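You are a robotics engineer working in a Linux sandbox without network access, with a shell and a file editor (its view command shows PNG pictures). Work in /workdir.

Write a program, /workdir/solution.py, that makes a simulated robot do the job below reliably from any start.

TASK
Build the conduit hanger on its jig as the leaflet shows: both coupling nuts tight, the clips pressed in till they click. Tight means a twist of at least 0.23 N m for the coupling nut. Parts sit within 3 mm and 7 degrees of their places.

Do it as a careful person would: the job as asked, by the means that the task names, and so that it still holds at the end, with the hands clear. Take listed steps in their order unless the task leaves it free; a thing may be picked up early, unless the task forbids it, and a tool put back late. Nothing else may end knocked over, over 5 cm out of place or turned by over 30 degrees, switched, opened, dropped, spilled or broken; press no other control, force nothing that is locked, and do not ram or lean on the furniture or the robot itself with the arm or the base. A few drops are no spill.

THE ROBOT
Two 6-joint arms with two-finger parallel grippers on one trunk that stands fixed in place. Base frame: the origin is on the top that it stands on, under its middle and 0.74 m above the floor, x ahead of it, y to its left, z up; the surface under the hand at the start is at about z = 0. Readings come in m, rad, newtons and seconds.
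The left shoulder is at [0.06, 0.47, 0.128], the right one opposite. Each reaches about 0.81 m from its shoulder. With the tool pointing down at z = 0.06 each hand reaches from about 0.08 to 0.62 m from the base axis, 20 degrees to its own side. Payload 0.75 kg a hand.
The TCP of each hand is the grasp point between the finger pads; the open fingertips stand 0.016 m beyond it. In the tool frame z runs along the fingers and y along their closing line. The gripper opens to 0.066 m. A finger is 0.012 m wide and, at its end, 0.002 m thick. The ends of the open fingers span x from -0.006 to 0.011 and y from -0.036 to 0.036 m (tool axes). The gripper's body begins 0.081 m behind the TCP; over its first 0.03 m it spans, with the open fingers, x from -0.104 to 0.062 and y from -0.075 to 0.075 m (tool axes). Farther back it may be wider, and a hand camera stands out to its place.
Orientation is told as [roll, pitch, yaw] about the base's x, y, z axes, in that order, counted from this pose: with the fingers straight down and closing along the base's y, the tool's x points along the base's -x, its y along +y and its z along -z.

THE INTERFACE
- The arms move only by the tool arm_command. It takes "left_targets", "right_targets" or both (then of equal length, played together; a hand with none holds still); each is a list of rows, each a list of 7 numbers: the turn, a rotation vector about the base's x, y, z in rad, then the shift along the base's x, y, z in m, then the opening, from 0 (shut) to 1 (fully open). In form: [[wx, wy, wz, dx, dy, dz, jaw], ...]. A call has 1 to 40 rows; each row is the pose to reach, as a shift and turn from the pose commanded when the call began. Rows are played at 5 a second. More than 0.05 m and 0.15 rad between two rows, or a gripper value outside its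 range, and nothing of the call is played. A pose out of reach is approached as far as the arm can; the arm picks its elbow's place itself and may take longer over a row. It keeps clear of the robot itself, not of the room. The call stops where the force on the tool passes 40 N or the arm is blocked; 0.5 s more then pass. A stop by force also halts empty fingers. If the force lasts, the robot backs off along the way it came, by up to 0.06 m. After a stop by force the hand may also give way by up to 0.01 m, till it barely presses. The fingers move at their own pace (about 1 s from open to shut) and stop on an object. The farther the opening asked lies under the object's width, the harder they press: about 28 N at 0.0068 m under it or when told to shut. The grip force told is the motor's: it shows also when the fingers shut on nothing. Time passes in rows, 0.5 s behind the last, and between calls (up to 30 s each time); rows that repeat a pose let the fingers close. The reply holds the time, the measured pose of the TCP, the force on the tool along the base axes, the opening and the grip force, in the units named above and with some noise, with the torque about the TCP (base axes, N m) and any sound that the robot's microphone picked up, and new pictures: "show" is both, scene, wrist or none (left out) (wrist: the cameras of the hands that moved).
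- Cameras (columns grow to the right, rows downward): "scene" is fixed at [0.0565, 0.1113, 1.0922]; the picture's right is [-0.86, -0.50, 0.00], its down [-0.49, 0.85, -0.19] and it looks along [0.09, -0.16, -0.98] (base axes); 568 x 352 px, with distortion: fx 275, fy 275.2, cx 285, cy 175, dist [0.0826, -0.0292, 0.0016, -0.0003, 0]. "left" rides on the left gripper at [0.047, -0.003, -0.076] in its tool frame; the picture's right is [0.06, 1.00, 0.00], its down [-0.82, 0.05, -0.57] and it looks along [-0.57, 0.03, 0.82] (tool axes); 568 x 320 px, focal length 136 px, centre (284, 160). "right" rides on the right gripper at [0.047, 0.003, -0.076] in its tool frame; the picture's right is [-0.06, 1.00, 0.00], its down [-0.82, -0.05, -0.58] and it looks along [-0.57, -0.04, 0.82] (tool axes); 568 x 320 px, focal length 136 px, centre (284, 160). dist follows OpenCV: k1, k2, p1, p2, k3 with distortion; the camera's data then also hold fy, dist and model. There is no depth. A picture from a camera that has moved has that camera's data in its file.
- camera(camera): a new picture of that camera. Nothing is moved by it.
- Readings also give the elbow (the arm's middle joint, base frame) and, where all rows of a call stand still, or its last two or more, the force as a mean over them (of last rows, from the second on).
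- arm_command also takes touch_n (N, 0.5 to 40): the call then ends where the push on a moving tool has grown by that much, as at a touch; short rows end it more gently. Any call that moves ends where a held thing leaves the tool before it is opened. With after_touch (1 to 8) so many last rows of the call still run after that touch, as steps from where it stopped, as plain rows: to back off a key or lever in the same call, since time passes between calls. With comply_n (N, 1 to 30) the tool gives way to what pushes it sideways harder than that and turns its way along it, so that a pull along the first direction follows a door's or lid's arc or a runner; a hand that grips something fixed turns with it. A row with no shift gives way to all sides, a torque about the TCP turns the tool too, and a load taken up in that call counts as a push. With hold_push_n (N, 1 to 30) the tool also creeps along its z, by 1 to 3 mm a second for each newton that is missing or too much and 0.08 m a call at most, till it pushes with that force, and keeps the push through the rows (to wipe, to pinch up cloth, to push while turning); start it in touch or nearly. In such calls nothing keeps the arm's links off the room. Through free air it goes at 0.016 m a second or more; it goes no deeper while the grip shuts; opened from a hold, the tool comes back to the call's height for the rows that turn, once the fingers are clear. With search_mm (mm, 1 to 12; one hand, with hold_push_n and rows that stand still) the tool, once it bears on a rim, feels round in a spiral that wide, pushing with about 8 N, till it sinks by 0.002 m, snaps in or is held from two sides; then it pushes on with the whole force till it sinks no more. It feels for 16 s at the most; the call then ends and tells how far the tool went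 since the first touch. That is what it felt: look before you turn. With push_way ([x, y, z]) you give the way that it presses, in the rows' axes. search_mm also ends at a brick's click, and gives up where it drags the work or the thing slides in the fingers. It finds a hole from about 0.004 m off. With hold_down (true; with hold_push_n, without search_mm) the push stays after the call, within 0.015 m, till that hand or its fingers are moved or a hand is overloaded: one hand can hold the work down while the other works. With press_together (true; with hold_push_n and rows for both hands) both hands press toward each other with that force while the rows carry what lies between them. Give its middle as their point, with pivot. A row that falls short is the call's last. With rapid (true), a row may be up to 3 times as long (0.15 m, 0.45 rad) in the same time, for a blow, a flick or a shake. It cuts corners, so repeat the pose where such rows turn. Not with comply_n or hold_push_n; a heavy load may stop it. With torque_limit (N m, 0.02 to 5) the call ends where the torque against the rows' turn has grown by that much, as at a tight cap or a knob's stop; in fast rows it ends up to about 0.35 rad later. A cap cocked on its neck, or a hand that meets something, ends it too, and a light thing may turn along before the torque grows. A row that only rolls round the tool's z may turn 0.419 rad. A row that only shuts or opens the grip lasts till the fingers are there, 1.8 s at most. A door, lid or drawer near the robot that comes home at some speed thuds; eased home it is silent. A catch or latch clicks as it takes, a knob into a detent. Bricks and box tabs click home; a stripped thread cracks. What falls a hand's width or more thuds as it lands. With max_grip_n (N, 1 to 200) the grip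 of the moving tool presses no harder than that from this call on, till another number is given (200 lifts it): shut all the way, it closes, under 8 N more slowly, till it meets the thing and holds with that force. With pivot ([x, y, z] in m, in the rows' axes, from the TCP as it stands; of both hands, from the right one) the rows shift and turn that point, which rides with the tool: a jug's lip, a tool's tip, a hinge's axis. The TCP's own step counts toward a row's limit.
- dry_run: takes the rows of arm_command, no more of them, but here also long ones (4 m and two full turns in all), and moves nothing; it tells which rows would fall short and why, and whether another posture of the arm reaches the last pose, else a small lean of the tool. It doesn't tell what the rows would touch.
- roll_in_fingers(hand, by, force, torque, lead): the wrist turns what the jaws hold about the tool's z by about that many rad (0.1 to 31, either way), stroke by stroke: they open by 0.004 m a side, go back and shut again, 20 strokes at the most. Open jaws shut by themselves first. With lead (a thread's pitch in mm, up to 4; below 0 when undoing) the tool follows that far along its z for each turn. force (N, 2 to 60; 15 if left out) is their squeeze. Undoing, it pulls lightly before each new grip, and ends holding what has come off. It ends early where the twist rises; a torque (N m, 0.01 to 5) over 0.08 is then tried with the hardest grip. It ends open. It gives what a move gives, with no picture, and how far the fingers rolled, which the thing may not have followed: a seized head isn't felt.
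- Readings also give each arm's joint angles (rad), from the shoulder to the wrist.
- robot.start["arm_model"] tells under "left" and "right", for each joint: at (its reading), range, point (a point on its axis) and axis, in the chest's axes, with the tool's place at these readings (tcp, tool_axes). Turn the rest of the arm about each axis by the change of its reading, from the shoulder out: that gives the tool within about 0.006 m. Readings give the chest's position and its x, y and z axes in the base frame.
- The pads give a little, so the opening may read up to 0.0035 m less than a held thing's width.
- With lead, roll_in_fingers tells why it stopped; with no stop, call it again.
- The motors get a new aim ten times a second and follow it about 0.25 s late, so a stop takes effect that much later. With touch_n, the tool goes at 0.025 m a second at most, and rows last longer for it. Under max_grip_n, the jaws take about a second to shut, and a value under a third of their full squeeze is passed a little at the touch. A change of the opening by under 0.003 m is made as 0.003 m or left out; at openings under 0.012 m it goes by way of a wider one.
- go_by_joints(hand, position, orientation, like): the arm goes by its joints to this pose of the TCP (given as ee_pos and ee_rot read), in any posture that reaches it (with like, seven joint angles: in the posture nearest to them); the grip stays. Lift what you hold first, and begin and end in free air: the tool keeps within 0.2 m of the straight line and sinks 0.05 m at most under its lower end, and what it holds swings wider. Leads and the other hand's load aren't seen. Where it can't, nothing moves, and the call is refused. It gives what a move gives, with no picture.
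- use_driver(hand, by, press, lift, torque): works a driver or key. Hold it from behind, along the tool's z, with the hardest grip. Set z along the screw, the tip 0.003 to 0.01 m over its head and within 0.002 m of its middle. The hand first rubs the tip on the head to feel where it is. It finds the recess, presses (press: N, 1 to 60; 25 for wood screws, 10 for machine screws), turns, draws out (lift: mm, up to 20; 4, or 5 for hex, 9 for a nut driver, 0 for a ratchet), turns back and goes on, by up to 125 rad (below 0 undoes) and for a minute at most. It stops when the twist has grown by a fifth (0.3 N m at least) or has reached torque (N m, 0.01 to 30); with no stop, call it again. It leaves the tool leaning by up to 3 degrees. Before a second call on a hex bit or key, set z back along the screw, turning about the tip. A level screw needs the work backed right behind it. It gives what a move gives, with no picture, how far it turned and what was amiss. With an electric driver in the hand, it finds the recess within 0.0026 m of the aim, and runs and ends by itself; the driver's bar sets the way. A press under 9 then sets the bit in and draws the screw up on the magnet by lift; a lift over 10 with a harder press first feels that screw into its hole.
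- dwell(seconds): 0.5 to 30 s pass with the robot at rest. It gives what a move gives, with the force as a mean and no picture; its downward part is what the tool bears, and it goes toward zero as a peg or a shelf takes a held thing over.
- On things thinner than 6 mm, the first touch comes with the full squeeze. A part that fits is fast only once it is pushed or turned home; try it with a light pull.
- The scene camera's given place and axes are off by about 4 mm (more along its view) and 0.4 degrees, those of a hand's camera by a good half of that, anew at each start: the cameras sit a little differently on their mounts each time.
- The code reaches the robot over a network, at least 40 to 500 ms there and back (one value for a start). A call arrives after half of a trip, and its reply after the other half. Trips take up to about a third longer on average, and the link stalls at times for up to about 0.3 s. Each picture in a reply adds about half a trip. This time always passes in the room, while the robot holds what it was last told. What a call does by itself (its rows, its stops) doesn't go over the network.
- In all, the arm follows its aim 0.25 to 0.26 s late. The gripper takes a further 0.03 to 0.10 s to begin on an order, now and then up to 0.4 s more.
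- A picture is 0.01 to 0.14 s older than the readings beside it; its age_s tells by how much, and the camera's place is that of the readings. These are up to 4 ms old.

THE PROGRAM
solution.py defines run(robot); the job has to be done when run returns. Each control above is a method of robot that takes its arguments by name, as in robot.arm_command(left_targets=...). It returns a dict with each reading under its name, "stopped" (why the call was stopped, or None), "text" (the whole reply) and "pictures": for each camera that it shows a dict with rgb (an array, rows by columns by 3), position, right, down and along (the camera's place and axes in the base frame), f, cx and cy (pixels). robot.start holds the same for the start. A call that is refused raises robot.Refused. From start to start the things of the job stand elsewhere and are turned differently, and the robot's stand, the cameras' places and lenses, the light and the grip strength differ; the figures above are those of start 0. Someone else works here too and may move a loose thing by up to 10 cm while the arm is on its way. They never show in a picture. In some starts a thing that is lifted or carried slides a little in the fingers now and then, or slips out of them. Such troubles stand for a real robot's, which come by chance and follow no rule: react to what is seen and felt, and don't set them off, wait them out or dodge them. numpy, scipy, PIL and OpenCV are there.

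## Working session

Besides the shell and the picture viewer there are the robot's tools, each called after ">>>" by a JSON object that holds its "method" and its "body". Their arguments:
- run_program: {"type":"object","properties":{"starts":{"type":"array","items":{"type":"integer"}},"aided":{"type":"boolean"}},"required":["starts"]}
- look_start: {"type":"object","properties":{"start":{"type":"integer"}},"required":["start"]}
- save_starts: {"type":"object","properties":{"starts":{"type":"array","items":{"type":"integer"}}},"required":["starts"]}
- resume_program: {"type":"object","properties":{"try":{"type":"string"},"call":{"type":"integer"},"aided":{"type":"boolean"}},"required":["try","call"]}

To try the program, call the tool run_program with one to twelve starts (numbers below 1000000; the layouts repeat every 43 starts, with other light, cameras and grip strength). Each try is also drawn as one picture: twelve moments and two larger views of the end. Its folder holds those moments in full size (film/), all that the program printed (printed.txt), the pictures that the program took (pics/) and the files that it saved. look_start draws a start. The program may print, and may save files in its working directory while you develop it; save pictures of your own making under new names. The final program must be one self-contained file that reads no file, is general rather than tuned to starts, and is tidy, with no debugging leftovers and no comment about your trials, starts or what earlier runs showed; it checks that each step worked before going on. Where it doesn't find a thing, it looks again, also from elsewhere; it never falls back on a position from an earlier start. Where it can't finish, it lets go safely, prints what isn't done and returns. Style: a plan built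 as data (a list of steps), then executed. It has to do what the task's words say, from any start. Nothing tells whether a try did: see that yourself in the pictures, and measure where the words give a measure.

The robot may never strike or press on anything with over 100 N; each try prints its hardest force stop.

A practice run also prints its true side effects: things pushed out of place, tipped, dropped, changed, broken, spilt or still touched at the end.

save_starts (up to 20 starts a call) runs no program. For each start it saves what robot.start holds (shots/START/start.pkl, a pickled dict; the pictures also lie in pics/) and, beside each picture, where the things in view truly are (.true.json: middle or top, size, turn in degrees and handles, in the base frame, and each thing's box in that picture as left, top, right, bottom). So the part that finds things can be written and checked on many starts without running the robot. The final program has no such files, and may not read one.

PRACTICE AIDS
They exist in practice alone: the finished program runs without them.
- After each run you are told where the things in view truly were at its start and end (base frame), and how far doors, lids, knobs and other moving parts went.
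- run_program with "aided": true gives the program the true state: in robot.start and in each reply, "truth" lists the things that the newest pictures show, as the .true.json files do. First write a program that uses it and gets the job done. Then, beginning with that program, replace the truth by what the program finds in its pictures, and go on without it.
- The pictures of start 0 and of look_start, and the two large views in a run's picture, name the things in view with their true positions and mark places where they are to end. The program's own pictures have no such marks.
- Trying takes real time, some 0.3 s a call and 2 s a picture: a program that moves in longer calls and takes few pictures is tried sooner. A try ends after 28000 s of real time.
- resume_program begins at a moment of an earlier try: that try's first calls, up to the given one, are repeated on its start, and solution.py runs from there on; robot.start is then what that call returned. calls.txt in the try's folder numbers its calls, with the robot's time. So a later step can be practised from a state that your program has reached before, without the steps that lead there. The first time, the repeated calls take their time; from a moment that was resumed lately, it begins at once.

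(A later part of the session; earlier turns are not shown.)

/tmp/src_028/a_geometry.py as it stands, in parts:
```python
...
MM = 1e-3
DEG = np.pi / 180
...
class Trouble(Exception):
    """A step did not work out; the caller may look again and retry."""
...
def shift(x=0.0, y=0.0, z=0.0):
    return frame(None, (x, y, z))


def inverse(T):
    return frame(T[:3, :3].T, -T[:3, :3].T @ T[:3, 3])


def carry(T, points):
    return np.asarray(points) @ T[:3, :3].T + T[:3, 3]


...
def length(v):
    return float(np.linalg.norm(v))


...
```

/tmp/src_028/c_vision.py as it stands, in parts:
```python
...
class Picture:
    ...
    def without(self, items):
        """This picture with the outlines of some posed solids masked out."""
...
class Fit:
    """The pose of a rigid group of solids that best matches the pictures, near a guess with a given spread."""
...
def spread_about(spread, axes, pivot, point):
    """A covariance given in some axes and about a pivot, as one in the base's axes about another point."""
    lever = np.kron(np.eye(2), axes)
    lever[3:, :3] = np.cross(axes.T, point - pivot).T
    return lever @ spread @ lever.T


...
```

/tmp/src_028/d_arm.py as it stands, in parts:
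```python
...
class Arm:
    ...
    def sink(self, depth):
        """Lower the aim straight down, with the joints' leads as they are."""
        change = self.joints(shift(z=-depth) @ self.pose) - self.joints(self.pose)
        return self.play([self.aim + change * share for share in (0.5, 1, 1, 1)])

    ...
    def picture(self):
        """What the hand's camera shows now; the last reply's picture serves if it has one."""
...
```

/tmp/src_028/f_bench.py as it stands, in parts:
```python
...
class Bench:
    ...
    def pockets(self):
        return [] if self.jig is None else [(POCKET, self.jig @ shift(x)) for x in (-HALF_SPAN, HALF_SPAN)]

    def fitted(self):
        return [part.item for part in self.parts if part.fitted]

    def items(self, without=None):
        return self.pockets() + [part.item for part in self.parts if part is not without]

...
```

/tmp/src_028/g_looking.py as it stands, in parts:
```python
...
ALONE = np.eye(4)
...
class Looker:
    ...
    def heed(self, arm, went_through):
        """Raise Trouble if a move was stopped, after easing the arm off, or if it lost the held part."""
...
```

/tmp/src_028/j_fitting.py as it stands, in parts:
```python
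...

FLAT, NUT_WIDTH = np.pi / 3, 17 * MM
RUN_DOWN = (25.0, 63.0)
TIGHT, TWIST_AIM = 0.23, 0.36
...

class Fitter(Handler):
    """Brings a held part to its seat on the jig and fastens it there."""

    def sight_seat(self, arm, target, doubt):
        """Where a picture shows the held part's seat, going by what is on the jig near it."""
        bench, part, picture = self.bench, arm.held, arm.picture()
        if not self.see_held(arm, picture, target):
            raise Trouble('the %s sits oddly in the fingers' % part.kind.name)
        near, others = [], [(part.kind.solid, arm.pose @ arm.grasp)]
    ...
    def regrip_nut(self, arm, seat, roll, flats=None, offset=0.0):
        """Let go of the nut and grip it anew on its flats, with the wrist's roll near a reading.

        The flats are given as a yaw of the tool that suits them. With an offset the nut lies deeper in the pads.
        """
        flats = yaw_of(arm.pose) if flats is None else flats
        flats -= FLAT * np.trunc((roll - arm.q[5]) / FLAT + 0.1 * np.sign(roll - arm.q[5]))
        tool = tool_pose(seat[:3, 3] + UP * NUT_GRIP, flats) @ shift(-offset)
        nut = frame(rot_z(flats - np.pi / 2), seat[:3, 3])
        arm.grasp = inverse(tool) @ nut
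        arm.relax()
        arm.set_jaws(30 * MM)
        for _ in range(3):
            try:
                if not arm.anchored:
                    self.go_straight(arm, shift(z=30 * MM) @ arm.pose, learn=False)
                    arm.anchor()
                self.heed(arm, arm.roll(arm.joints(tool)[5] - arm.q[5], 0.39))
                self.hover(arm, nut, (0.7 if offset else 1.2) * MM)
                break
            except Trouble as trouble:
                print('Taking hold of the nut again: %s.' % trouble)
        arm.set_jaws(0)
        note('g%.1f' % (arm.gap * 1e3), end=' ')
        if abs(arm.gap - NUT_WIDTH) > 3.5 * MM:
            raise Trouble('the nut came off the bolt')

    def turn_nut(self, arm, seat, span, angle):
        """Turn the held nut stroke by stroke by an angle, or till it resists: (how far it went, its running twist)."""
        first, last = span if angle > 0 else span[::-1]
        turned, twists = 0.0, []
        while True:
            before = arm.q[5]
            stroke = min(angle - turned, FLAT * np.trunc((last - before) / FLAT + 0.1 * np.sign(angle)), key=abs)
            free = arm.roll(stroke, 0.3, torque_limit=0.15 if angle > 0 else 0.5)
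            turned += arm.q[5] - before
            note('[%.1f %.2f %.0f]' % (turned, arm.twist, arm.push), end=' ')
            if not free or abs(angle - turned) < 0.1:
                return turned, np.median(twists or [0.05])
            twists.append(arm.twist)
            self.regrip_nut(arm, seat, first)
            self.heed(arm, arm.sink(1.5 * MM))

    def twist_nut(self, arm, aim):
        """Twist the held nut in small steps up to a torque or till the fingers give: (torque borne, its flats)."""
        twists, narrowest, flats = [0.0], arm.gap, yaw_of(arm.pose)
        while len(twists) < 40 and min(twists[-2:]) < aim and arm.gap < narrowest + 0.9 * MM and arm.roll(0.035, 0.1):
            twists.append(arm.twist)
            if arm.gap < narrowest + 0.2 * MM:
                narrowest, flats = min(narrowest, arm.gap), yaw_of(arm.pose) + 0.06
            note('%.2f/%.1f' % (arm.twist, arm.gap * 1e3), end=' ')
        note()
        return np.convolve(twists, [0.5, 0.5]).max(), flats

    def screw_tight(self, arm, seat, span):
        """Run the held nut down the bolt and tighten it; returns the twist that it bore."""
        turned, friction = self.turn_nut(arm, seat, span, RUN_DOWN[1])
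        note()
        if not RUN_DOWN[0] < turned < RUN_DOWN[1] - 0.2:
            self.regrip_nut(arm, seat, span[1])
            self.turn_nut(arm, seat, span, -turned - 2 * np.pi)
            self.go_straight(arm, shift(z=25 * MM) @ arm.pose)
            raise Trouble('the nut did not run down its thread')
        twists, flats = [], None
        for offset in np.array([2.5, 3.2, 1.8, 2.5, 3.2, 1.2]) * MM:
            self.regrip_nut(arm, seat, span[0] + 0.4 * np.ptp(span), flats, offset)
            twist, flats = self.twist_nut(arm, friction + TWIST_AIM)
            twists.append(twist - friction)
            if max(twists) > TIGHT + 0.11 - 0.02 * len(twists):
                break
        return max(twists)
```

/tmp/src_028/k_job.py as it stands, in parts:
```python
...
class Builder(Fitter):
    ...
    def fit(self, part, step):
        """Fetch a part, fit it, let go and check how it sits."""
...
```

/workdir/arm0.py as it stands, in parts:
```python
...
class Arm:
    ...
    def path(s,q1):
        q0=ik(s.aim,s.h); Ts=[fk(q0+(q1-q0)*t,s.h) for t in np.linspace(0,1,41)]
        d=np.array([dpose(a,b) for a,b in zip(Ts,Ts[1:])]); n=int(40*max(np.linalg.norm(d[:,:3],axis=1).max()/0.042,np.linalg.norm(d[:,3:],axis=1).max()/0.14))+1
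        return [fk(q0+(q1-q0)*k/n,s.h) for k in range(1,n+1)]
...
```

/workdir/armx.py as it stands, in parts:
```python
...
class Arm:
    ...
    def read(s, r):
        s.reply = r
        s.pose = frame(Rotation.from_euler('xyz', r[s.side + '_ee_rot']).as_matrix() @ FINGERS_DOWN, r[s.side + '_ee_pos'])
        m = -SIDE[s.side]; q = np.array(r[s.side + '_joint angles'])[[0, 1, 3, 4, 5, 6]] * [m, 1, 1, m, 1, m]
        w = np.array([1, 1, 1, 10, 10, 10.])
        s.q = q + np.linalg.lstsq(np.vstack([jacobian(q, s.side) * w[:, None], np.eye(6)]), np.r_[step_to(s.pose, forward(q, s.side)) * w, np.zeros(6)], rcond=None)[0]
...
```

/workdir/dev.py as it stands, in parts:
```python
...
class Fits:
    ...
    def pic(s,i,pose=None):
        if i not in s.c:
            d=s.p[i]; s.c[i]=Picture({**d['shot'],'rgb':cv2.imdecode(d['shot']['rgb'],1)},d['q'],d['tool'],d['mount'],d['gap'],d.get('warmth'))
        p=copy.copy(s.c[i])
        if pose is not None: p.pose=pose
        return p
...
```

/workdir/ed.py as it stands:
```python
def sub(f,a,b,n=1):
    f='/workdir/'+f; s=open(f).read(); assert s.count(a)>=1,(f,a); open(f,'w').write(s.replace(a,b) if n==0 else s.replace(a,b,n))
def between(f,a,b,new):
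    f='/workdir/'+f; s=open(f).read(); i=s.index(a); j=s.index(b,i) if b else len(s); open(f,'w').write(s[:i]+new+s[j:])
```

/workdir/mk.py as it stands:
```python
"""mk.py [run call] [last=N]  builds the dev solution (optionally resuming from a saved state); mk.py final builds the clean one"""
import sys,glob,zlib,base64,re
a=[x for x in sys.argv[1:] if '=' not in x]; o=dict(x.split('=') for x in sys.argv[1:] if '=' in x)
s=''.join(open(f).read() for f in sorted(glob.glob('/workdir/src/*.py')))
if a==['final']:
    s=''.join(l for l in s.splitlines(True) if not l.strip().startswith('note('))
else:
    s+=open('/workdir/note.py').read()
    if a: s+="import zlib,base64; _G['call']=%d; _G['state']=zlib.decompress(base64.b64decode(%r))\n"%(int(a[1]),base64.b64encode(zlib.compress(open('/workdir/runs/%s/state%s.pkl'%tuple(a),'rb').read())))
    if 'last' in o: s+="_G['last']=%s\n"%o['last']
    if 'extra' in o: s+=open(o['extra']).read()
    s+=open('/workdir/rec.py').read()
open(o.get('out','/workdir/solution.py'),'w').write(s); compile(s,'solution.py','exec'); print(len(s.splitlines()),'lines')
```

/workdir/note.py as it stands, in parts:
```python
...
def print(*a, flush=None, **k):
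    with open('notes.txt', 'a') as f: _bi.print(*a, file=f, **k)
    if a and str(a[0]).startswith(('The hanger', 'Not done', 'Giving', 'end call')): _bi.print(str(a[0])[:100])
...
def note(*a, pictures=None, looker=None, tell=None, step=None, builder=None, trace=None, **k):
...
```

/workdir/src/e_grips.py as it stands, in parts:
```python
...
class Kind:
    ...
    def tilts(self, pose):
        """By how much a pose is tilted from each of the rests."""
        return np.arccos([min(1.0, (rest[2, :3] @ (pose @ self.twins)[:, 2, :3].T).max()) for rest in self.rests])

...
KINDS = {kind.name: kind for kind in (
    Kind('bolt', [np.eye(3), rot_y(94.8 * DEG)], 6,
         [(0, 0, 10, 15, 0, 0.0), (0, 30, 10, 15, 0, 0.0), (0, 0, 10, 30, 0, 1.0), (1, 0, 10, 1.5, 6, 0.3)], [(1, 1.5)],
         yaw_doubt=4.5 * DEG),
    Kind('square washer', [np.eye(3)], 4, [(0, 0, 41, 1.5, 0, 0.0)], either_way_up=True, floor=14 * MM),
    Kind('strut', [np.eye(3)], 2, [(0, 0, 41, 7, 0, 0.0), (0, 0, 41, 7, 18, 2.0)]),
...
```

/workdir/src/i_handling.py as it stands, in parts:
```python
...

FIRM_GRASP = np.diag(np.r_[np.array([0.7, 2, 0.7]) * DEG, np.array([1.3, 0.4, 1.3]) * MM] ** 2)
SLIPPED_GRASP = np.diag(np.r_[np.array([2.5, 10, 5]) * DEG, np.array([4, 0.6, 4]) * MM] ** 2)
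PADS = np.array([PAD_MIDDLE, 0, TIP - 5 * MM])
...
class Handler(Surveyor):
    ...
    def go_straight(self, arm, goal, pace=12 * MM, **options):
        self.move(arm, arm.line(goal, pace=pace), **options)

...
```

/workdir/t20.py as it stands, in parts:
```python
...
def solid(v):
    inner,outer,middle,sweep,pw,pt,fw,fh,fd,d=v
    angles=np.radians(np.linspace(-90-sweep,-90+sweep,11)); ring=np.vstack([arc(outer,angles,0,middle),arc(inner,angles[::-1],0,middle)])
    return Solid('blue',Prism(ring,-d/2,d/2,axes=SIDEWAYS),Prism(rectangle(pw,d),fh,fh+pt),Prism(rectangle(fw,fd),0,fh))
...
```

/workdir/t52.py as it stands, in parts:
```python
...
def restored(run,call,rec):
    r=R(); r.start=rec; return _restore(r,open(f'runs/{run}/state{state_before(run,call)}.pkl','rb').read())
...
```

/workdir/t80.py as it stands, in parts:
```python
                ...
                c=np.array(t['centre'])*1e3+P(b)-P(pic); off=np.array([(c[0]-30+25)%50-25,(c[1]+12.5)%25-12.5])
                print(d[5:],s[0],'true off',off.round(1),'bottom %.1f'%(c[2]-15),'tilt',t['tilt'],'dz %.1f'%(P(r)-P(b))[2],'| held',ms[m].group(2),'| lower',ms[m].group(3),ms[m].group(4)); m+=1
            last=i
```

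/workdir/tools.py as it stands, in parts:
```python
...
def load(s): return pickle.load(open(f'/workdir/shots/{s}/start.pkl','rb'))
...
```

```bash
cd /workdir; sed -e "s/'| held',ms\[m\].group(2),/'push %.0f>%.0f'%(b[s+'_wrist_force'][2],r[s+'_wrist_force'][2]),'dxy',(P(r)-P(b))[:2].round(1),'roll %.1f'%(r[s+'_joint angles'][6]-b[s+'_joint angles'][6]),/" t80.py > t82.py; python t82.py 2>&1 | cut -c1-170
```

```text
028_start68 l true off [-0.1  0.1] bottom 64.9 tilt 179 dz -1.2 push 10>6 dxy [-0.4  0.6] roll -5.2 | lower 0.5 1.6 -0.2 0.7
028_start68 r true off [0.  0.1] bottom 65.5 tilt 179 dz -0.9 push 9>5 dxy [0.3 0.2] roll 5.2 | lower 0.1 0.1 1.0 0.2
028_start72 l true off [-0.5  0. ] bottom 65.2 tilt 1 dz -1.1 push 12>7 dxy [-0.4 -0.3] roll -5.2 | lower -0.3 5.0 -1.0 -0.4
028_start72 r true off [-0.7 -0.6] bottom 65.4 tilt 1 dz -1.4 push 11>8 dxy [ 0.5 -0.2] roll 5.2 | lower -0.9 1.9 -0.3 -0.4
028_start73 l true off [ 0.6 -0.7] bottom 64.9 tilt 1 dz -1.0 push 11>6 dxy [-0.3  0.3] roll -5.2 | lower 0.4 -3.8 0.2 -0.2
028_start73 r true off [0.1 0.2] bottom 65.6 tilt 177 dz -1.5 push 8>2 dxy [ 1.8 -0.2] roll 5.2 | lower -0.2 3.0 -0.3 0.0
028_start74 l true off [0.9 0.2] bottom 65.1 tilt 180 dz -1.4 push 7>3 dxy [-0.9 -0.1] roll -5.2 | lower 0.5 0.9 0.1 -0.4
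028_start74 r true off [0.5 1.5] bottom 65.5 tilt 180 dz -1.2 push 11>10 dxy [0.5 0. ] roll 5.2 | lower -1.1 -1.3 0.8 -0.1
028_start78 l true off [ 0.4 -1.3] bottom 65.1 tilt 1 dz -1.3 push 12>4 dxy [-1.  0.] roll -5.2 | lower 1.7 -1.8 0.6 -1.1
028_start78 r true off [-0.2 -0. ] bottom 65.7 tilt 180 dz -1.4 push 13>14 dxy [ 0.  -0.1] roll 5.2 | lower -0.4 -3.3 0.7 1.0
028_start79 l true off [-0.1 -1.8] bottom 66.0 tilt 179 dz -1.3 push 11>7 dxy [-0.6 -0.4] roll -5.2 | lower -0.3 -0.8 -0.6 0.3
028_start79 r true off [-0.6  0.2] bottom 65.0 tilt 179 dz -1.3 push 14>13 dxy [ 0.6 -0.2] roll 5.2 | lower -0.8 1.5 0.8 0.1
028_start80 l true off [0.6 0.2] bottom 64.9 tilt 179 dz -1.6 push 10>5 dxy [-0.4  0.4] roll -5.2 | lower 0.5 3.8 0.0 -0.0
028_start80 r true off [-0.5 -0.2] bottom 65.1 tilt 1 dz -1.4 push 10>9 dxy [0.5 0.8] roll 5.2 | lower 0.4 7.8 -0.0 0.6
028_start81 l true off [ 0.5 -0.6] bottom 65.6 tilt 0 dz -1.5 push 8>4 dxy [-0.9  0.3] roll -5.2 | lower 0.1 3.6 -0.1 -0.0
028_start81 r true off [ 0.1 -0.1] bottom 65.5 tilt 180 dz -1.0 push 12>4 dxy [ 0.1 -0.2] roll 5.2 | lower -0.2 -2.3 0.3 0.1
028_start82 l true off [-0.2  0.4] bottom 65.7 tilt 180 dz -1.1 push 9>9 dxy [0.  0.5] roll -5.2 | lower 0.5 -1.3 0.4 -0.7
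028_start82 r true off [-0.4  0.2] bottom 66.0 tilt 0 dz -1.7 push 8>6 dxy [-0.3 -0.3] roll 5.2 | lower -0.6 -1.3 0.6 0.1
028_start83 l true off [-0.1 -0.3] bottom 65.8 tilt 1 dz -1.4 push 11>9 dxy [ 0.1 -0.2] roll -5.2 | lower 1.5 7.3 -0.3 -0.4
028_start83 r true off [-0.1  0.4] bottom 65.3 tilt 179 dz -1.3 push 8>4 dxy [-0.1  0. ] roll 5.2 | lower -0.2 1.9 0.5 0.6
028_start84 l true off [-0.1 -0.1] bottom 65.5 tilt 180 dz -1.3 push 7>5 dxy [0.  0.3] roll -5.2 | lower 0.7 0.4 -0.4 -0.7
028_start84 r true off [-0.3  0.4] bottom 65.2 tilt 0 dz -1.5 push 8>6 dxy [-0.4 -0.2] roll 5.2 | lower 0.3 1.4 0.8 0.2
028_start85 l true off [-0.1 -0.6] bottom 65.5 tilt 0 dz -1.6 push 12>7 dxy [-0.8  0.2] roll -5.2 | lower 0.7 -4.2 0.5 0.2
028_start85 r true off [0.  0.2] bottom 65.2 tilt 180 dz -1.3 push 12>8 dxy [ 0.7 -0.5] roll 5.2 | lower -0.9 2.2 0.7 0.4
029_start87 l true off [-0.3 -0.4] bottom 65.2 tilt 0 dz -1.1 push 10>6 dxy [-0.4  0.1] roll -5.2 | lower -0.7 2.9 -0.4 -0.1
029_start87 r true off [0.2 1. ] bottom 65.2 tilt 180 dz -1.3 push 10>3 dxy [-0.3 -0.3] roll 5.2 | lower 0.3 -2.7 0.9 0.0
029_start88 l true off [-0.3 -0.6] bottom 64.9 tilt 1 dz -1.5 push 10>5 dxy [ 0.  -0.4] roll -5.2 | lower -0.4 1.9 0.2 0.7
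029_start88 r true off [-0.3 -0.8] bottom 65.3 tilt 180 dz -1.0 push 10>0 dxy [ 0.4 -0.3] roll 5.2 | lower 0.1 4.1 0.5 0.4
029_start89 l true off [ 0.  -0.6] bottom 65.0 tilt 178 dz -1.2 push 8>4 dxy [ 0.3 -0.2] roll -5.2 | lower 1.2 0.2 -0.1 0.4
029_start89 r true off [-1.9  0.7] bottom 66.1 tilt 1 dz -1.3 push 9>2 dxy [0.4 0.7] roll 5.2 | lower 1.3 3.5 -0.3 0.0
029_start90 l true off [ 1.4 -1.6] bottom 65.2 tilt 0 dz -2.2 push 11>6 dxy [-0.8  1.4] roll -5.2 | lower -0.9 -0.5 -0.1 -0.2
029_start90 r true off [-0.3 -0.1] bottom 65.8 tilt 180 dz -1.2 push 10>1 dxy [ 0.  -0.6] roll 5.2 | lower 0.0 -3.2 0.5 0.3
029_start91 l true off [-0.3  0.1] bottom 65.1 tilt 0 dz -1.4 push 7>3 dxy [-0.4 -0.1] roll -5.2 | lower 0.3 1.4 -0.2 -0.4
029_start91 r true off [0.6 2.8] bottom 66.6 tilt 2 dz -0.7 push 10>10 dxy [1.  0.3] roll 5.2 | lower -0.9 -0.8 0.3 1.0
029_start92 r true off [ 0.  -0.7] bottom 65.0 tilt 0 dz -1.5 push 7>2 dxy [-0.6 -0.4] roll 5.2 | lower 1.1 -3.5 -0.0 -0.4
029_start92 r true off [-1.   0.4] bottom 65.1 tilt 180 dz -1.3 push 8>3 dxy [-0.3 -0.7] roll 5.2 | lower 0.4 6.9 0.4 0.3
029_start93 l true off [-0.2 -0.6] bottom 65.4 tilt 1 dz -1.9 push 10>4 dxy [0.4 0.3] roll -5.2 | lower -0.0 1.1 -0.0 0.6
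029_start93 r true off [-0.8 -1.1] bottom 65.6 tilt 179 dz -1.2 push 7>6 dxy [0.1 0.3] roll 5.2 | lower -0.4 -1.8 0.2 -0.3
029_start94 l true off [-0.7 -0.4] bottom 65.1 tilt 0 dz -1.6 push 12>6 dxy [-1.   0.2] roll -5.2 | lower -0.6 3.9 0.7 -0.3
029_start94 r true off [-0.8  0.3] bottom 64.9 tilt 0 dz -1.1 push 8>3 dxy [-0.7 -0.1] roll 5.2 | lower -0.4 -2.3 0.4 -0.5
029_start95 l true off [-0.1 -1.8] bottom 65.6 tilt 180 dz -1.5 push 9>7 dxy [-0.7  0.1] roll -5.2 | lower -0.6 -1.2 -0.4 0.1
029_start95 r true off [-0.6  0.5] bottom 64.9 tilt 179 dz -1.4 push 10>4 dxy [ 0.  -0.1] roll 5.2 | lower -1.1 -0.1 0.5 -0.2
029_start96 l true off [-0.2 -0.6] bottom 65.1 tilt 0 dz -0.9 push 9>11 dxy [ 0.7 -0.3] roll -5.2 | lower -0.4 3.2 -0.3 -0.2
029_start96 r true off [-1.7  0.8] bottom 65.6 tilt 179 dz -1.6 push 10>4 dxy [ 1.  -0.3] roll 5.2 | lower 0.9 1.0 0.5 -0.0
029_start97 l true off [-1.  -0.4] bottom 65.5 tilt 180 dz -1.2 push 12>6 dxy [0.7 0.8] roll -5.2 | lower 0.3 -0.6 0.3 0.0
029_start97 r true off [-0.9  0.5] bottom 65.4 tilt 179 dz -1.1 push 11>3 dxy [-0.6  0. ] roll 5.2 | lower 0.7 -1.6 0.8 0.6
029_start98 l true off [-0.3  0.8] bottom 65.4 tilt 1 dz -1.1 push 8>2 dxy [0.6 0.1] roll -5.2 | lower 0.6 0.8 -0.7 -0.0
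029_start98 r true off [-1.5 -0.4] bottom 65.6 tilt 179 dz -1.5 push 10>1 dxy [ 0.3 -0.1] roll 5.2 | lower -0.5 2.3 -0.2 0.3
027_start72 l true off [ 0.  -0.1] bottom 65.3 tilt 179 dz -1.6 push 9>9 dxy [0.6 0.3] roll -5.2 | lower -0.1 1.2 -0.1 -0.8
027_start72 r true off [2.1 2.6] bottom 66.6 tilt 1 dz -0.3 push 11>7 dxy [ 0.8 -0.3] roll 5.2 | lower 0.3 -1.9 1.3 1.7
```

```bash
cd /workdir; awk '/== step 7/{f=1} /== step 8/{f=0} f' runs/029_start91/notes.txt | cut -c1-260 | head -70
```

```text
== step 7 coupling nut call 226 t 656 cpu 105
 study coupling nut rest 1 1.29 [65 68 68] [0.2 0.8 0.3 0.0 -0.1 0.1] [38 -80 9.9] [0.2 -0.1 0.9]
   truth [ 38 -79   9] -147.0 90 mine [38 -80 9.9]
(no reach) (no reach) (no reach) (no reach) (no reach) (no reach) (no reach) (no reach) (no reach) (no reach) (no reach) (no reach) Trouble with the coupling nut at -125 mm: no hand gets to the coupling nut.

== step 7 coupling nut call 240 t 664 cpu 126
 study coupling nut rest 1 1.28 [60 64 64] [1.0 0.5 0.6 -0.0 0.0 0.0] [19 -142 9.4] [-0.5 0.2 -0.0]
   truth [  19 -141    9] -176.0 90 mine [19 -142 9.4]
 take right pitch 37 w 27  0.07 92 [-1.2 -0.9 -0.3 0.1] Trouble with the coupling nut at -125 mm: the coupling nut has moved.

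== step 7 coupling nut call 243 t 703 cpu 130
  sits 0.61 0.61 362 [4.3 3.4 2.4 0.0 -0.6 0.6]
  sits 0.71 0.71 349 [0.4 3.9 -5.5 0.1 0.8 0.4]

== step 7 coupling nut call 249 t 730 cpu 133
(no reach) (no reach) (no reach) (no reach) (no reach) (no reach) (no reach) (no reach) (no reach) (no reach) (no reach) (no reach) Trouble with the coupling nut at -125 mm: no hand gets to the coupling nut.

== step 7 coupling nut call 261 t 730 cpu 144
 study coupling nut rest 1 0.03 [1.8 1.9 1.9] [0.0 -0.1 8.1 0.1 -0.1 -0.2] [26 -139 9.1] [7.5 3.2 -0.1]
 spot coupling nut 1.20 0.00 [34 -211 9.7]
 spot coupling nut 0.36 0.00 [268 68 15]
 spot bolt 0.70 0.30 [353 -294 7.3]
 spot coupling nut 0.42 0.00 [-1.0 131 8.9]
 spot coupling nut 0.19 0.30 [-66 -499 8.6]
 spot bolt 0.28 0.00 [227 -427 7.0]
Trouble with the coupling nut at -125 mm: no coupling nut lies where one was seen.

== step 7 coupling nut call 266 t 764 cpu 148
  sits 0.54 0.54 356 [0.8 2.0 1.5 -0.0 -0.7 1.0]
  sits 0.76 0.76 329 [-3.3 4.8 -2.8 0.2 1.0 0.3]

== step 7 coupling nut call 272 t 790 cpu 149
 study coupling nut rest 1 1.43 [62 68 68] [1.2 1.2 -0.9 -0.0 0.0 -0.1] [33 -211 9.0] [-0.7 -0.0 -0.6]
   truth [  33 -211    9] 84.0 90 mine [33 -211 9.0]
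 take right pitch 37 w 20  0.60 96 [-13 0.3 -0.4 0.2] a1.8 short [0.1 1.4 0.3] push 1 gap 18.6 N 32
  held 0.62 0.62 0.65 #0 96 [2.9 2.4 2.4 0.6 0.3 -1.0] h3.2 h1.0 lower 0.5 aimed -4.5 push 1>5 [-5.5 -0.2 1.4]
  left 0.65 [-8.2 0.1 2.0 0.3]
   truth [360 103   9] 131.0 90 mine [360 102 8.8]
 take left pitch -37 w 20  0.65 92 [-0.9 0.1 0.5 0.1] a1.5 short [-1.3 0.6 -0.3] push 2 gap 18.6 N 32
  held 0.51 0.51 0.56 #0 83 [-2.1 3.7 0.6 -0.1 -0.1 -1.0] h1.0 lower 0.8 aimed -4.0 push 1>4 [2.9 -0.3 0.2]
  left 0.46 [8.6 -1.3 -0.4 0.1]
   truth [459 260  15] 61.0 0 mine [459 260 15]
 take left pitch 0 w 17 final 0.51 76 [5.0 -0.2 -0.3 0.1] short [0.8 0.5 0.8] push 2 gap 16.0 N 32
  held 0.55 0.55 0.55 #0 58 [-0.8 -1.1 -0.8 0.1 -0.1 -0.1] seat 0.63 328 [-0.1 -0.3 0.5 0.7]
  held 0.58 0.57 0.57 #0 54 [0.4 2.9 0.1 0.2 -0.0 -0.0] seat 0.62 310 [-0.6 -0.2 0.5 0.8]
h0.8 h1.2 h0.7 lower 0.3 aimed -0.5 push 1>7 [1.4 -0.2 -0.4]
[5.2 -0.00 3] h0.4 g16.0 [10.5 0.04 6] h0.7 g16.0 [15.7 0.04 7] h0.7 g16.0 [20.9 0.03 6] h0.3 g16.0 [26.1 0.02 12] h0.6 g16.0 [31.4 0.03 5] h0.9 g16.0 {#356 stopped in row 15 (left hand): the torque grew by the amount asked; the commanded pose is now the measu
h2.5 h0.5 g16.3 0.01/16.0 0.24/16.0 0.31/16.0 0.36/16.3 0.41/16.3 0.49/16.3 
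The twist on the coupling nut at -125 mm came to 0.42 N m.
   truth [180  75  72] -166.0 0 mine [180 75 73]
```

```bash
cd /workdir; awk '/== step 11/{f=1} /== step 12/{f=0} f' runs/029_start97/notes.txt | cut -c1-220 | head -90
```

```text
== step 11 large clip call 563 t 1376 cpu 126
 study large clip rest 1 1.20 [51 51 51] [-0.7 -1.7 -0.7 0.0 -0.0 0.0] [199 -373 11] [-0.2 0.2 -0.3]
   truth [ 199 -373   11] -66.0 90 mine [199 -373 11]
 take right pitch -15 w 38  0.54 168 [-2.8 0.3 0.3 -0.5] a1.5 short [1.1 0.1 0.5] push 2 gap 36.0 N 28
  held 0.05 0.05 0.09 #0 198 [-0.8 -0.7 0.6 0.7 -0.0 0.5] h3.1 h2.9 h2.4 lower 8.4 aimed 4.4 push 12>18 [0.3 -0.1 6.7]
  left 0.53 [-11 -0.6 3.3 -0.4]
   truth [ 380 -137   11] 179.0 90 mine [380 -137 11]
 take left pitch 45 w 38  0.60 160 [2.7 0.4 -1.3 -0.7] short [-0.0 1.2 0.6] push 0 gap 36.0 N 28
{#593 stopped in row 15 (left hand): the held thing left the tool; the commanded pose is now the measured one} Trouble with the large clip at +25 mm: stopped in row 15 (left hand): the held thing left the tool; the comma

== step 11 large clip call 595 t 1448 cpu 130
 spot large clip 1.40 0.00 [338 -144 19]
 study large clip rest 2 1.48 [65 66 66] [-4.2 2.6 -1.9 -0.0 0.0 0.1] [339 -145 18] [0.6 -1.0 -1.1]
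   truth [ 338 -146   19] 48.0 91 mine [339 -145 19]
 take right pitch -0 w 43  0.65 190 [-0.1 0.1 0.2 -0.7] short [0.1 -0.8 -1.0] push 2 gap 39.6 N 28
  held 0.64 0.64 0.67 #0 176 [-6.9 0.9 14 -0.3 0.2 0.5] h0.4 lower -0.8 aimed -2.4 push 2>9 [-0.5 0.1 0.4]
  left 0.56 [-1.5 0.6 0.2 -0.5]
   truth [ 381 -140   19] -102.0 91 mine [381 -140 19]
 take right pitch 54 w 22 final 0.65 132 [-6.1 0.6 1.1 -0.9] short [0.9 0.1 -1.0] push 1 gap 21.5 N 28
  held 0.62 0.62 0.63 #0 80 [2.2 -15 -2.2 1.3 -0.0 0.0] seat 0.72 185 [0.0 -0.6 -0.3 0.2]
  held 0.62 0.62 0.62 #0 77 [0.8 -17 2.4 1.2 -0.0 -0.0] seat 0.76 249 [0.2 -0.6 -0.7 0.6]
h0.9 h2.6 h1.6 h1.6 h1.3 h0.5 lower 4.0 aimed -0.1 push 1>11 [-1.0 1.0 1.2]
  held 0.61 0.62 0.61 #0 76 [0.7 -15 0.8 1.3 -0.0 -0.1] seat 0.77 252 [-0.1 -0.9 -0.5 0.7]
h0.9 h1.1 h0.8 h0.3 lower 4.1 aimed 2.1 push 2>10 [-2.1 1.1 0.8]
  held 0.64 0.64 0.64 #0 77 [2.1 -14 0.9 1.3 -0.0 -0.0] seat 0.75 253 [0.1 -1.0 -0.2 1.0]
h1.5 h1.9 h0.9 h1.3 h2.6 h2.6 h1.3 h0.5 lower 3.0 aimed -2.2 push 1>12 [0.2 0.8 1.0]
14 17 18 21 23 24 23 26 
Trouble with the large clip at +25 mm: it did not click.

== step 11 large clip call 662 t 1599 cpu 139
  held 0.74 0.74 0.76 #0 106 [3.0 0.4 2.0 1.5 -0.1 -0.4] h1.1 lower -1.3 aimed -3.1 push 1>3 [0.6 -0.0 -0.5]
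  left 0.64 [6.1 -0.6 -0.5 -0.6]
   truth [320 -41  20] -60.0 0 mine [319 -41 20]

== step 11 large clip call 670 t 1614 cpu 139
 take right pitch 0 w 22 final 0.58 135 [-5.4 0.2 -0.3 -0.6] short [-1.2 -0.3 0.5] push 1 gap 21.5 N 28
{#675 stopped in row 12 (right hand): the held thing left the tool; the commanded pose is now the measured one} Trouble with the large clip at +25 mm: stopped in row 12 (right hand): the held thing left the tool; the com

== step 11 large clip call 677 t 1630 cpu 140
 spot large clip 1.34 0.00 [410 -50 11]
 study large clip rest 1 1.25 [48 48 48] [-2.4 0.2 1.0 -0.1 0.0 -0.0] [409 -50 11] [-0.5 0.6 0.1]
   truth [410 -50  11] 130.0 90 mine [409 -50 11]
 take right pitch 15 w 38  0.59 179 [0.5 0.7 0.6 -1.1] a1.5 short [-0.6 0.2 0.8] push 0 gap 36.0 N 28
  held 0.73 0.73 0.74 #0 186 [-2.8 4.8 -5.5 0.1 0.2 1.0] h1.0 lower -0.8 aimed -3.3 push 2>8 [-2.8 1.3 0.1]
  left 0.53 [4.8 0.5 -1.4 -0.5]
   truth [ 381 -142   11] -180.0 90 mine [381 -141 11]
 take right pitch 45 w 38  0.61 150 [0.8 0.2 0.7 -0.9] a2.0 short [-0.3 0.1 0.5] push 2 gap 36.0 N 28
  held 0.66 0.66 0.67 #0 159 [-4.6 1.4 -2.4 -0.1 0.1 0.4] h1.0 lower -1.7 aimed -3.4 push 2>3 [-0.4 -0.4 1.2]
  left 0.60 [-1.8 -0.4 1.3 -0.4]
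   truth [360  61  20] 0.0 0 mine [360 61 20]
 take left pitch -0 w 22 final 0.65 135 [1.1 0.0 -0.2 -0.6] short [0.5 0.6 -0.1] push 2 gap 21.5 N 28
  held 0.62 0.62 0.63 #0 148 [-0.3 16 -6.0 0.3 0.0 -0.9] seat 0.71 142 [-0.8 -0.4 0.1 0.9]
  held 0.65 0.66 0.66 #0 148 [1.2 16 -5.5 0.3 0.0 -1.0] seat 0.63 136 [-0.4 -0.5 -0.0 1.2]
h1.5 h0.5 lower -0.7 aimed -2.8 push 2>10 [-2.6 -0.4 -0.2]
12 13 15 17 {#728 heard: snap} 18 click
   truth [229 -25  64] 90.0 0 mine [229 -25 65]
```

```bash
cd /workdir; cp -r src /tmp/src_029; cat > t83.py <<'E'
from t52 import *
out={}
for d in sorted(glob.glob('runs/02[89]_start*'))+['runs/027_start72']:
    L=[]
    f=open(d+'/log.pkl','rb')
    while True:
        try: L.append(pickle.load(f))
        except EOFError: break
    txt=open(d+'/notes.txt').read(); ms=list(re.finditer(r'short \[([^\]]*)\][^\n]*\n(?:(?! take)[^\n]*\n)*?  held [^\n]*?\[([^\]]*)\] seat [^\n]*\[([^\]]*)\]\n[^\n]*lower (\S+) aimed \S+ push \S+ \[([^\]]*)\]\n\[',txt)); m=0
    last=-99; V=lambda s:np.array(s.split(),float)
    for i,(n,k,r) in enumerate(L):
        if k.get('torque_limit')==0.15:
            if i-last>45 or any(L[j][2]['pictures'] for j in range(last,i)):
                s='left' if 'left_targets' in k else 'right'
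                j=max(j for j in range(i) if L[j][2]['pictures']); pic=L[j][2]
                for p in pic['pictures'].values(): p['rgb']=cv2.imdecode(p['rgb'],1)
                h=restored(d[5:],j,pic); a=[x for x in h.arms if x.side==s][0]
                short,held,seat=(V(ms[m].group(x)) for x in (1,2,3)); m+=1
                t=min([t for t in pic['truth'] if t['name']=='coupling nut'],key=lambda t:length(np.array(t['centre'])-a.pose[:3,3]))
                tgt=min([h.bench.jig@shift(x,0,.065) for x in (-.125,.125)],key=lambda T:length(T[:3,3]-a.pose[:3,3]))
                c=np.array(t['centre'])*1e3; nominal=np.array([round((c[0]-30)/50)*50+30,round(c[1]/25)*25,65])
                seen=tgt[:3,3]*1e3+seat[1:]
                true_in_tool=carry(inverse(a.pose),(c-nominal+seen)/1e3)*1e3
                K=KINDS['coupling nut']; first=shift(short[0]/1e3,0,short[2]/1e3)@inverse(K.grips[-1]); P=a.picture()
                others=h.bench.pockets()+h.bench.fitted()
                view=P.without([it for it in others if it[0].ink=='metal' and it[0].radius<0.1]); row=[]
                for sx,sz in ((1.3,1.3),(1,1.8),(.8,2),(.6,2),(.5,2.5),(.3,2.5)):
                    doubt=np.diag(np.r_[np.array([0.7, 2, 0.7]) * DEG, np.array([sx, 0.4, sz]) * MM] ** 2)
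                    pose=a.pose@first; fit=Fit([view],[(K.solid,ALONE)],pose,spread_about(doubt,a.pose[:3,:3],carry(a.pose,PADS),pose[:3,3]),others)
                    e=carry(inverse(a.pose)@fit.pose,K.solid.centre)*1e3-true_in_tool; out.setdefault((sx,sz),[]).append(e); row.append(e[[0,2]])
                print(d[5:],s[0],*row)
            last=i
for k,v in out.items(): v=np.array(v); print(k,v.mean(0),v.std(0),abs(v).max(0))
E
python t83.py 2>&1 | cut -c1-170 | tail -32
```

```text
029_start95 l [-2.0 1.1] [-1.9 1.0] [-1.9 0.9] [-1.8 0.9] [-1.8 0.8] [-1.8 0.8]
029_start95 r [0.5 1.0] [0.7 0.7] [0.8 0.6] [0.9 0.5] [1.0 0.3] [1.1 0.2]
029_start96 l [-0.4 0.5] [-0.2 0.1] [-0.1 0.0] [0.1 -0.1] [0.1 -0.3] [0.2 -0.3]
029_start96 r [1.8 -0.2] [1.7 0.1] [1.6 0.2] [1.5 0.3] [1.4 0.5] [1.3 0.6]
029_start97 l [-0.4 0.1] [-0.2 -0.1] [-0.2 -0.2] [-0.1 -0.2] [-0.1 -0.3] [-0.1 -0.3]
029_start97 r [1.1 -0.2] [1.0 -0.0] [1.0 0.1] [0.9 0.1] [0.9 0.1] [0.9 0.2]
029_start98 l [0.8 -0.2] [0.8 -0.1] [0.7 -0.1] [0.7 -0.1] [0.7 -0.0] [0.7 0.0]
029_start98 r [1.7 1.1] [1.7 1.1] [1.5 1.2] [1.5 1.3] [1.5 1.3] [1.4 1.5]
Traceback (most recent call last):
  File "/workdir/t83.py", line 19, in <module>
    t=min([t for t in pic['truth'] if t['name']=='coupling nut'],key=lambda t:length(np.array(t['centre'])-a.pose[:3,3]))
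  File "/workdir/t83.py", line 19, in <lambda>
    t=min([t for t in pic['truth'] if t['name']=='coupling nut'],key=lambda t:length(np.array(t['centre'])-a.pose[:3,3]))
                                                                                                           ^^^^^^
  File "/workdir/src/d_arm.py", line 72, in pose
    return self.tool_at(self.q, self.errors)
           ~~~~~~~~~~~~^^^^^^^^^^^^^^^^^^^^^
  File "/workdir/src/d_arm.py", line 52, in tool_at
    return self.foot(errors) @ forward(q + errors[:6], self.side)
           ~~~~~~~~~^^^^^^^^
  File "/workdir/src/d_arm.py", line 49, in foot
    return nudged(shift(*shoulder(self.side)), errors[12:]) @ shift(*-shoulder(self.side))
           ~~~~~~^^^^^^^^^^^^^^^^^^^^^^^^^^^^^^^^^^^^^^^^^^
  File "/workdir/src/a_geometry.py", line 62, in nudged
    return frame(cv2.Rodrigues(np.float64(step[:3]))[0] @ T[:3, :3], T[:3, 3] + step[3:])
                 ~~~~~~~~~~~~~^^^^^^^^^^^^^^^^^^^^^^
cv2.error: OpenCV(4.12.0) /io/opencv/modules/calib3d/src/calibration_base.cpp:131: error: (-2:Unspecified error) in function 'void cv::Rodrigues(cv::InputArray, cv::Outpu
> Input matrix must be 1x3 or 3x1 for a rotation vector, or 3x3 for a rotation matrix:
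>     '((srcSz == Size(3, 1) || srcSz == Size(1, 3)) && srccn == 1) || (srcSz == Size(1, 1) && srccn == 3) || (srcSz == Size(3, 3) && srccn == 1)'
> where
>     'srcSz' is [1 x 2]
```

```bash
cd /workdir; sed -i "s/+\['runs\/027_start72'\]//" t83.py; python t83.py 2>&1 | cut -c1-170 | grep -E "start91|^\(|start90|start89|start79"
```

```text
028_start79 l [-2.0 1.3] [-2.0 1.2] [-2.0 1.2] [-2.0 1.2] [-2.0 1.2] [-2.0 1.2]
028_start79 r [0.9 0.9] [1.1 0.6] [1.2 0.4] [1.3 0.3] [1.4 0.2] [1.5 0.1]
029_start89 l [-1.1 -1.2] [-1.2 -1.0] [-1.2 -1.1] [-1.1 -1.2] [-1.1 -1.2] [-1.0 -1.3]
029_start89 r [1.2 -0.2] [1.0 0.1] [1.0 0.1] [1.0 0.1] [1.0 0.2] [1.0 0.2]
029_start90 l [-1.9 1.0] [-1.4 0.4] [-1.1 -0.0] [-1.0 -0.2] [-0.9 -0.4] [-0.8 -0.5]
029_start90 r [0.8 0.7] [0.9 0.6] [0.8 0.6] [0.8 0.7] [0.8 0.7] [0.7 0.8]
029_start91 l [0.6 -0.1] [0.6 -0.1] [0.5 -0.1] [0.5 -0.0] [0.5 0.0] [0.4 0.0]
029_start91 r [-1.5 2.5] [-0.8 1.7] [-0.7 1.5] [-0.6 1.4] [-0.5 1.3] [-0.5 1.3]
(1.3, 1.3) [0.2 0.3 0.3] [0.9 0.7 0.8] [2.0 1.5 2.5]
(1, 1.8) [0.3 0.3 0.2] [0.9 0.7 0.7] [2.0 1.6 1.7]
(0.8, 2) [0.3 0.3 0.2] [0.9 0.7 0.7] [2.0 1.5 1.7]
(0.6, 2) [0.3 0.3 0.2] [0.8 0.7 0.8] [2.0 1.6 1.8]
(0.5, 2.5) [0.3 0.3 0.1] [0.8 0.7 0.8] [2.0 1.6 1.9]
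(0.3, 2.5) [0.3 0.3 0.1] [0.8 0.7 0.8] [2.0 1.5 1.9]
```

```bash
cd /workdir; cat > /tmp/e1.py <<'E'
import sys; sys.path.insert(0,'/workdir')
from ed import *
sub('src/i_handling.py',"np.array([1.3, 0.4, 1.3]) * MM]","np.array([1.0, 0.4, 1.8]) * MM]")
sub('src/e_grips.py',"np.arccos([min(1.0, (rest[2, :3] @ (pose @ self.twins)[:, 2, :3].T).max()) for rest in self.rests])","np.arccos([((pose @ self.twins)[:, 2, :3] @ rest[2, :3]).max().clip(-1, 1) for rest in self.rests])")
sub('src/j_fitting.py',"FLAT, NUT_WIDTH = np.pi / 3, 17 * MM\nRUN_DOWN = (25.0, 63.0)","FLAT, NUT_WIDTH, THREAD_PITCH = np.pi / 3, 17 * MM, 1.5 * MM\nRUN_DOWN = (20.0, 58.0)")
between('src/j_fitting.py',"    def turn_nut(","    def twist_nut(",'''    def start_nut(self, arm, span):
        """Give the held nut its first stroke; unless the thread draws it down, turn it back and lift it off."""
        roll, height = arm.q[5], arm.pose[2, 3]
        free = arm.roll(whole_flats(span[1] - roll), 0.3, torque_limit=0.15)
        turned, drawn = arm.q[5] - roll, height - arm.pose[2, 3]
        note('[%.1f %.2f %.0f] drawn %.1f' % (turned, arm.twist, arm.push, drawn * 1e3), end=' ')
        if not free or drawn < 0.65 * THREAD_PITCH * turned / (2 * np.pi):
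            arm.roll(-turned - 0.15, 0.3)
            self.go_straight(arm, shift(z=20 * MM) @ arm.pose, learn=False)
            raise Trouble('the nut did not take the thread')

    def turn_nut(self, arm, seat, span, angle):
        """Turn the nut stroke by stroke by an angle, or till it resists: (how far it went, its running twist)."""
        first, last = span if angle > 0 else span[::-1]
        turned, twists = 0.0, []
        while abs(angle - turned) > 0.1:
            self.regrip_nut(arm, seat, first)
            self.heed(arm, arm.sink(1.5 * MM))
            before = arm.q[5]
            stroke = min(angle - turned, whole_flats(last - before), key=abs)
            free = arm.roll(stroke, 0.3, torque_limit=0.15 if angle > 0 else 0.5)
            turned += arm.q[5] - before
            note('[%.1f %.2f %.0f]' % (turned, arm.twist, arm.push), end=' ')
            if not free:
                break
            twists.append(arm.twist)
        return turned, np.median(twists or [0.05])

''')
sub('src/j_fitting.py',"""        turned, friction = self.turn_nut(arm, seat, span, RUN_DOWN[1])
""","""        self.start_nut(arm, span)
        turned, friction = self.turn_nut(arm, seat, span, RUN_DOWN[1])
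""")
sub('src/j_fitting.py',"""            self.regrip_nut(arm, seat, span[1])
            self.turn_nut(arm, seat, span, -turned - 2 * np.pi)
""","""            self.turn_nut(arm, seat, span, -turned - 4 * np.pi)
""")
sub('src/j_fitting.py',"flats -= FLAT * np.trunc((roll - arm.q[5]) / FLAT + 0.1 * np.sign(roll - arm.q[5]))","flats -= whole_flats(roll - arm.q[5])")
sub('src/j_fitting.py',"class Fitter(Handler):",'''def whole_flats(angle):
    """An angle cut down to whole sixths of a turn."""
    return FLAT * np.trunc(angle / FLAT + 0.1 * np.sign(angle))


class Fitter(Handler):''')
E
python /tmp/e1.py; python mk.py; sed -n '/def regrip_nut/,$p' src/j_fitting.py
```

```text
2298 lines
    def regrip_nut(self, arm, seat, roll, flats=None, offset=0.0):
        """Let go of the nut and grip it anew on its flats, with the wrist's roll near a reading.

        The flats are given as a yaw of the tool that suits them. With an offset the nut lies deeper in the pads.
        """
        flats = yaw_of(arm.pose) if flats is None else flats
        flats -= whole_flats(roll - arm.q[5])
        tool = tool_pose(seat[:3, 3] + UP * NUT_GRIP, flats) @ shift(-offset)
        nut = frame(rot_z(flats - np.pi / 2), seat[:3, 3])
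        arm.grasp = inverse(tool) @ nut
        arm.relax()
        arm.set_jaws(30 * MM)
        for _ in range(3):
            try:
                if not arm.anchored:
                    self.go_straight(arm, shift(z=30 * MM) @ arm.pose, learn=False)
                    arm.anchor()
                self.heed(arm, arm.roll(arm.joints(tool)[5] - arm.q[5], 0.39))
                self.hover(arm, nut, (0.7 if offset else 1.2) * MM)
                break
            except Trouble as trouble:
                print('Taking hold of the nut again: %s.' % trouble)
        arm.set_jaws(0)
        note('g%.1f' % (arm.gap * 1e3), end=' ')
        if abs(arm.gap - NUT_WIDTH) > 3.5 * MM:
            raise Trouble('the nut came off the bolt')

    def start_nut(self, arm, span):
        """Give the held nut its first stroke; unless the thread draws it down, turn it back and lift it off."""
        roll, height = arm.q[5], arm.pose[2, 3]
        free = arm.roll(whole_flats(span[1] - roll), 0.3, torque_limit=0.15)
        turned, drawn = arm.q[5] - roll, height - arm.pose[2, 3]
        note('[%.1f %.2f %.0f] drawn %.1f' % (turned, arm.twist, arm.push, drawn * 1e3), end=' ')
        if not free or drawn < 0.65 * THREAD_PITCH * turned / (2 * np.pi):
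            arm.roll(-turned - 0.15, 0.3)
            self.go_straight(arm, shift(z=20 * MM) @ arm.pose, learn=False)
            raise Trouble('the nut did not take the thread')

    def turn_nut(self, arm, seat, span, angle):
        """Turn the nut stroke by stroke by an angle, or till it resists: (how far it went, its running twist)."""
        first, last = span if angle > 0 else span[::-1]
        turned, twists = 0.0, []
        while abs(angle - turned) > 0.1:
            self.regrip_nut(arm, seat, first)
            self.heed(arm, arm.sink(1.5 * MM))
            before = arm.q[5]
            stroke = min(angle - turned, whole_flats(last - before), key=abs)
            free = arm.roll(stroke, 0.3, torque_limit=0.15 if angle > 0 else 0.5)
            turned += arm.q[5] - before
            note('[%.1f %.2f %.0f]' % (turned, arm.twist, arm.push), end=' ')
            if not free:
                break
            twists.append(arm.twist)
        return turned, np.median(twists or [0.05])

    def twist_nut(self, arm, aim):
        """Twist the held nut in small steps up to a torque or till the fingers give: (torque borne, its flats)."""
        twists, narrowest, flats = [0.0], arm.gap, yaw_of(arm.pose)
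        while len(twists) < 40 and min(twists[-2:]) < aim and arm.gap < narrowest + 0.9 * MM and arm.roll(0.035, 0.1):
            twists.append(arm.twist)
            if arm.gap < narrowest + 0.2 * MM:
                narrowest, flats = min(narrowest, arm.gap), yaw_of(arm.pose) + 0.06
            note('%.2f/%.1f' % (arm.twist, arm.gap * 1e3), end=' ')
        note()
        return np.convolve(twists, [0.5, 0.5]).max(), flats

    def screw_tight(self, arm, seat, span):
        """Run the held nut down the bolt and tighten it; returns the twist that it bore."""
        self.start_nut(arm, span)
        turned, friction = self.turn_nut(arm, seat, span, RUN_DOWN[1])
        note()
        if not RUN_DOWN[0] < turned < RUN_DOWN[1] - 0.2:
            self.turn_nut(arm, seat, span, -turned - 4 * np.pi)
            self.go_straight(arm, shift(z=25 * MM) @ arm.pose)
            raise Trouble('the nut did not run down its thread')
        twists, flats = [], None
        for offset in np.array([2.5, 3.2, 1.8, 2.5, 3.2, 1.2]) * MM:
            self.regrip_nut(arm, seat, span[0] + 0.4 * np.ptp(span), flats, offset)
            twist, flats = self.twist_nut(arm, friction + TWIST_AIM)
            twists.append(twist - friction)
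            if max(twists) > TIGHT + 0.11 - 0.02 * len(twists):
                break
        return max(twists)
```

```bash
cd /workdir; grep -n "def start_nut\|def whole_flats\|1.0, 0.4, 1.8" src/*; python mk.py; ls runs | tail -3
```

```text
src/i_handling.py:5:FIRM_GRASP = np.diag(np.r_[np.array([0.7, 2, 0.7]) * DEG, np.array([1.0, 0.4, 1.8]) * MM] ** 2)
src/j_fitting.py:29:def whole_flats(angle):
src/j_fitting.py:134:    def start_nut(self, arm, span):
2298 lines
029_start96
029_start97
029_start98
```

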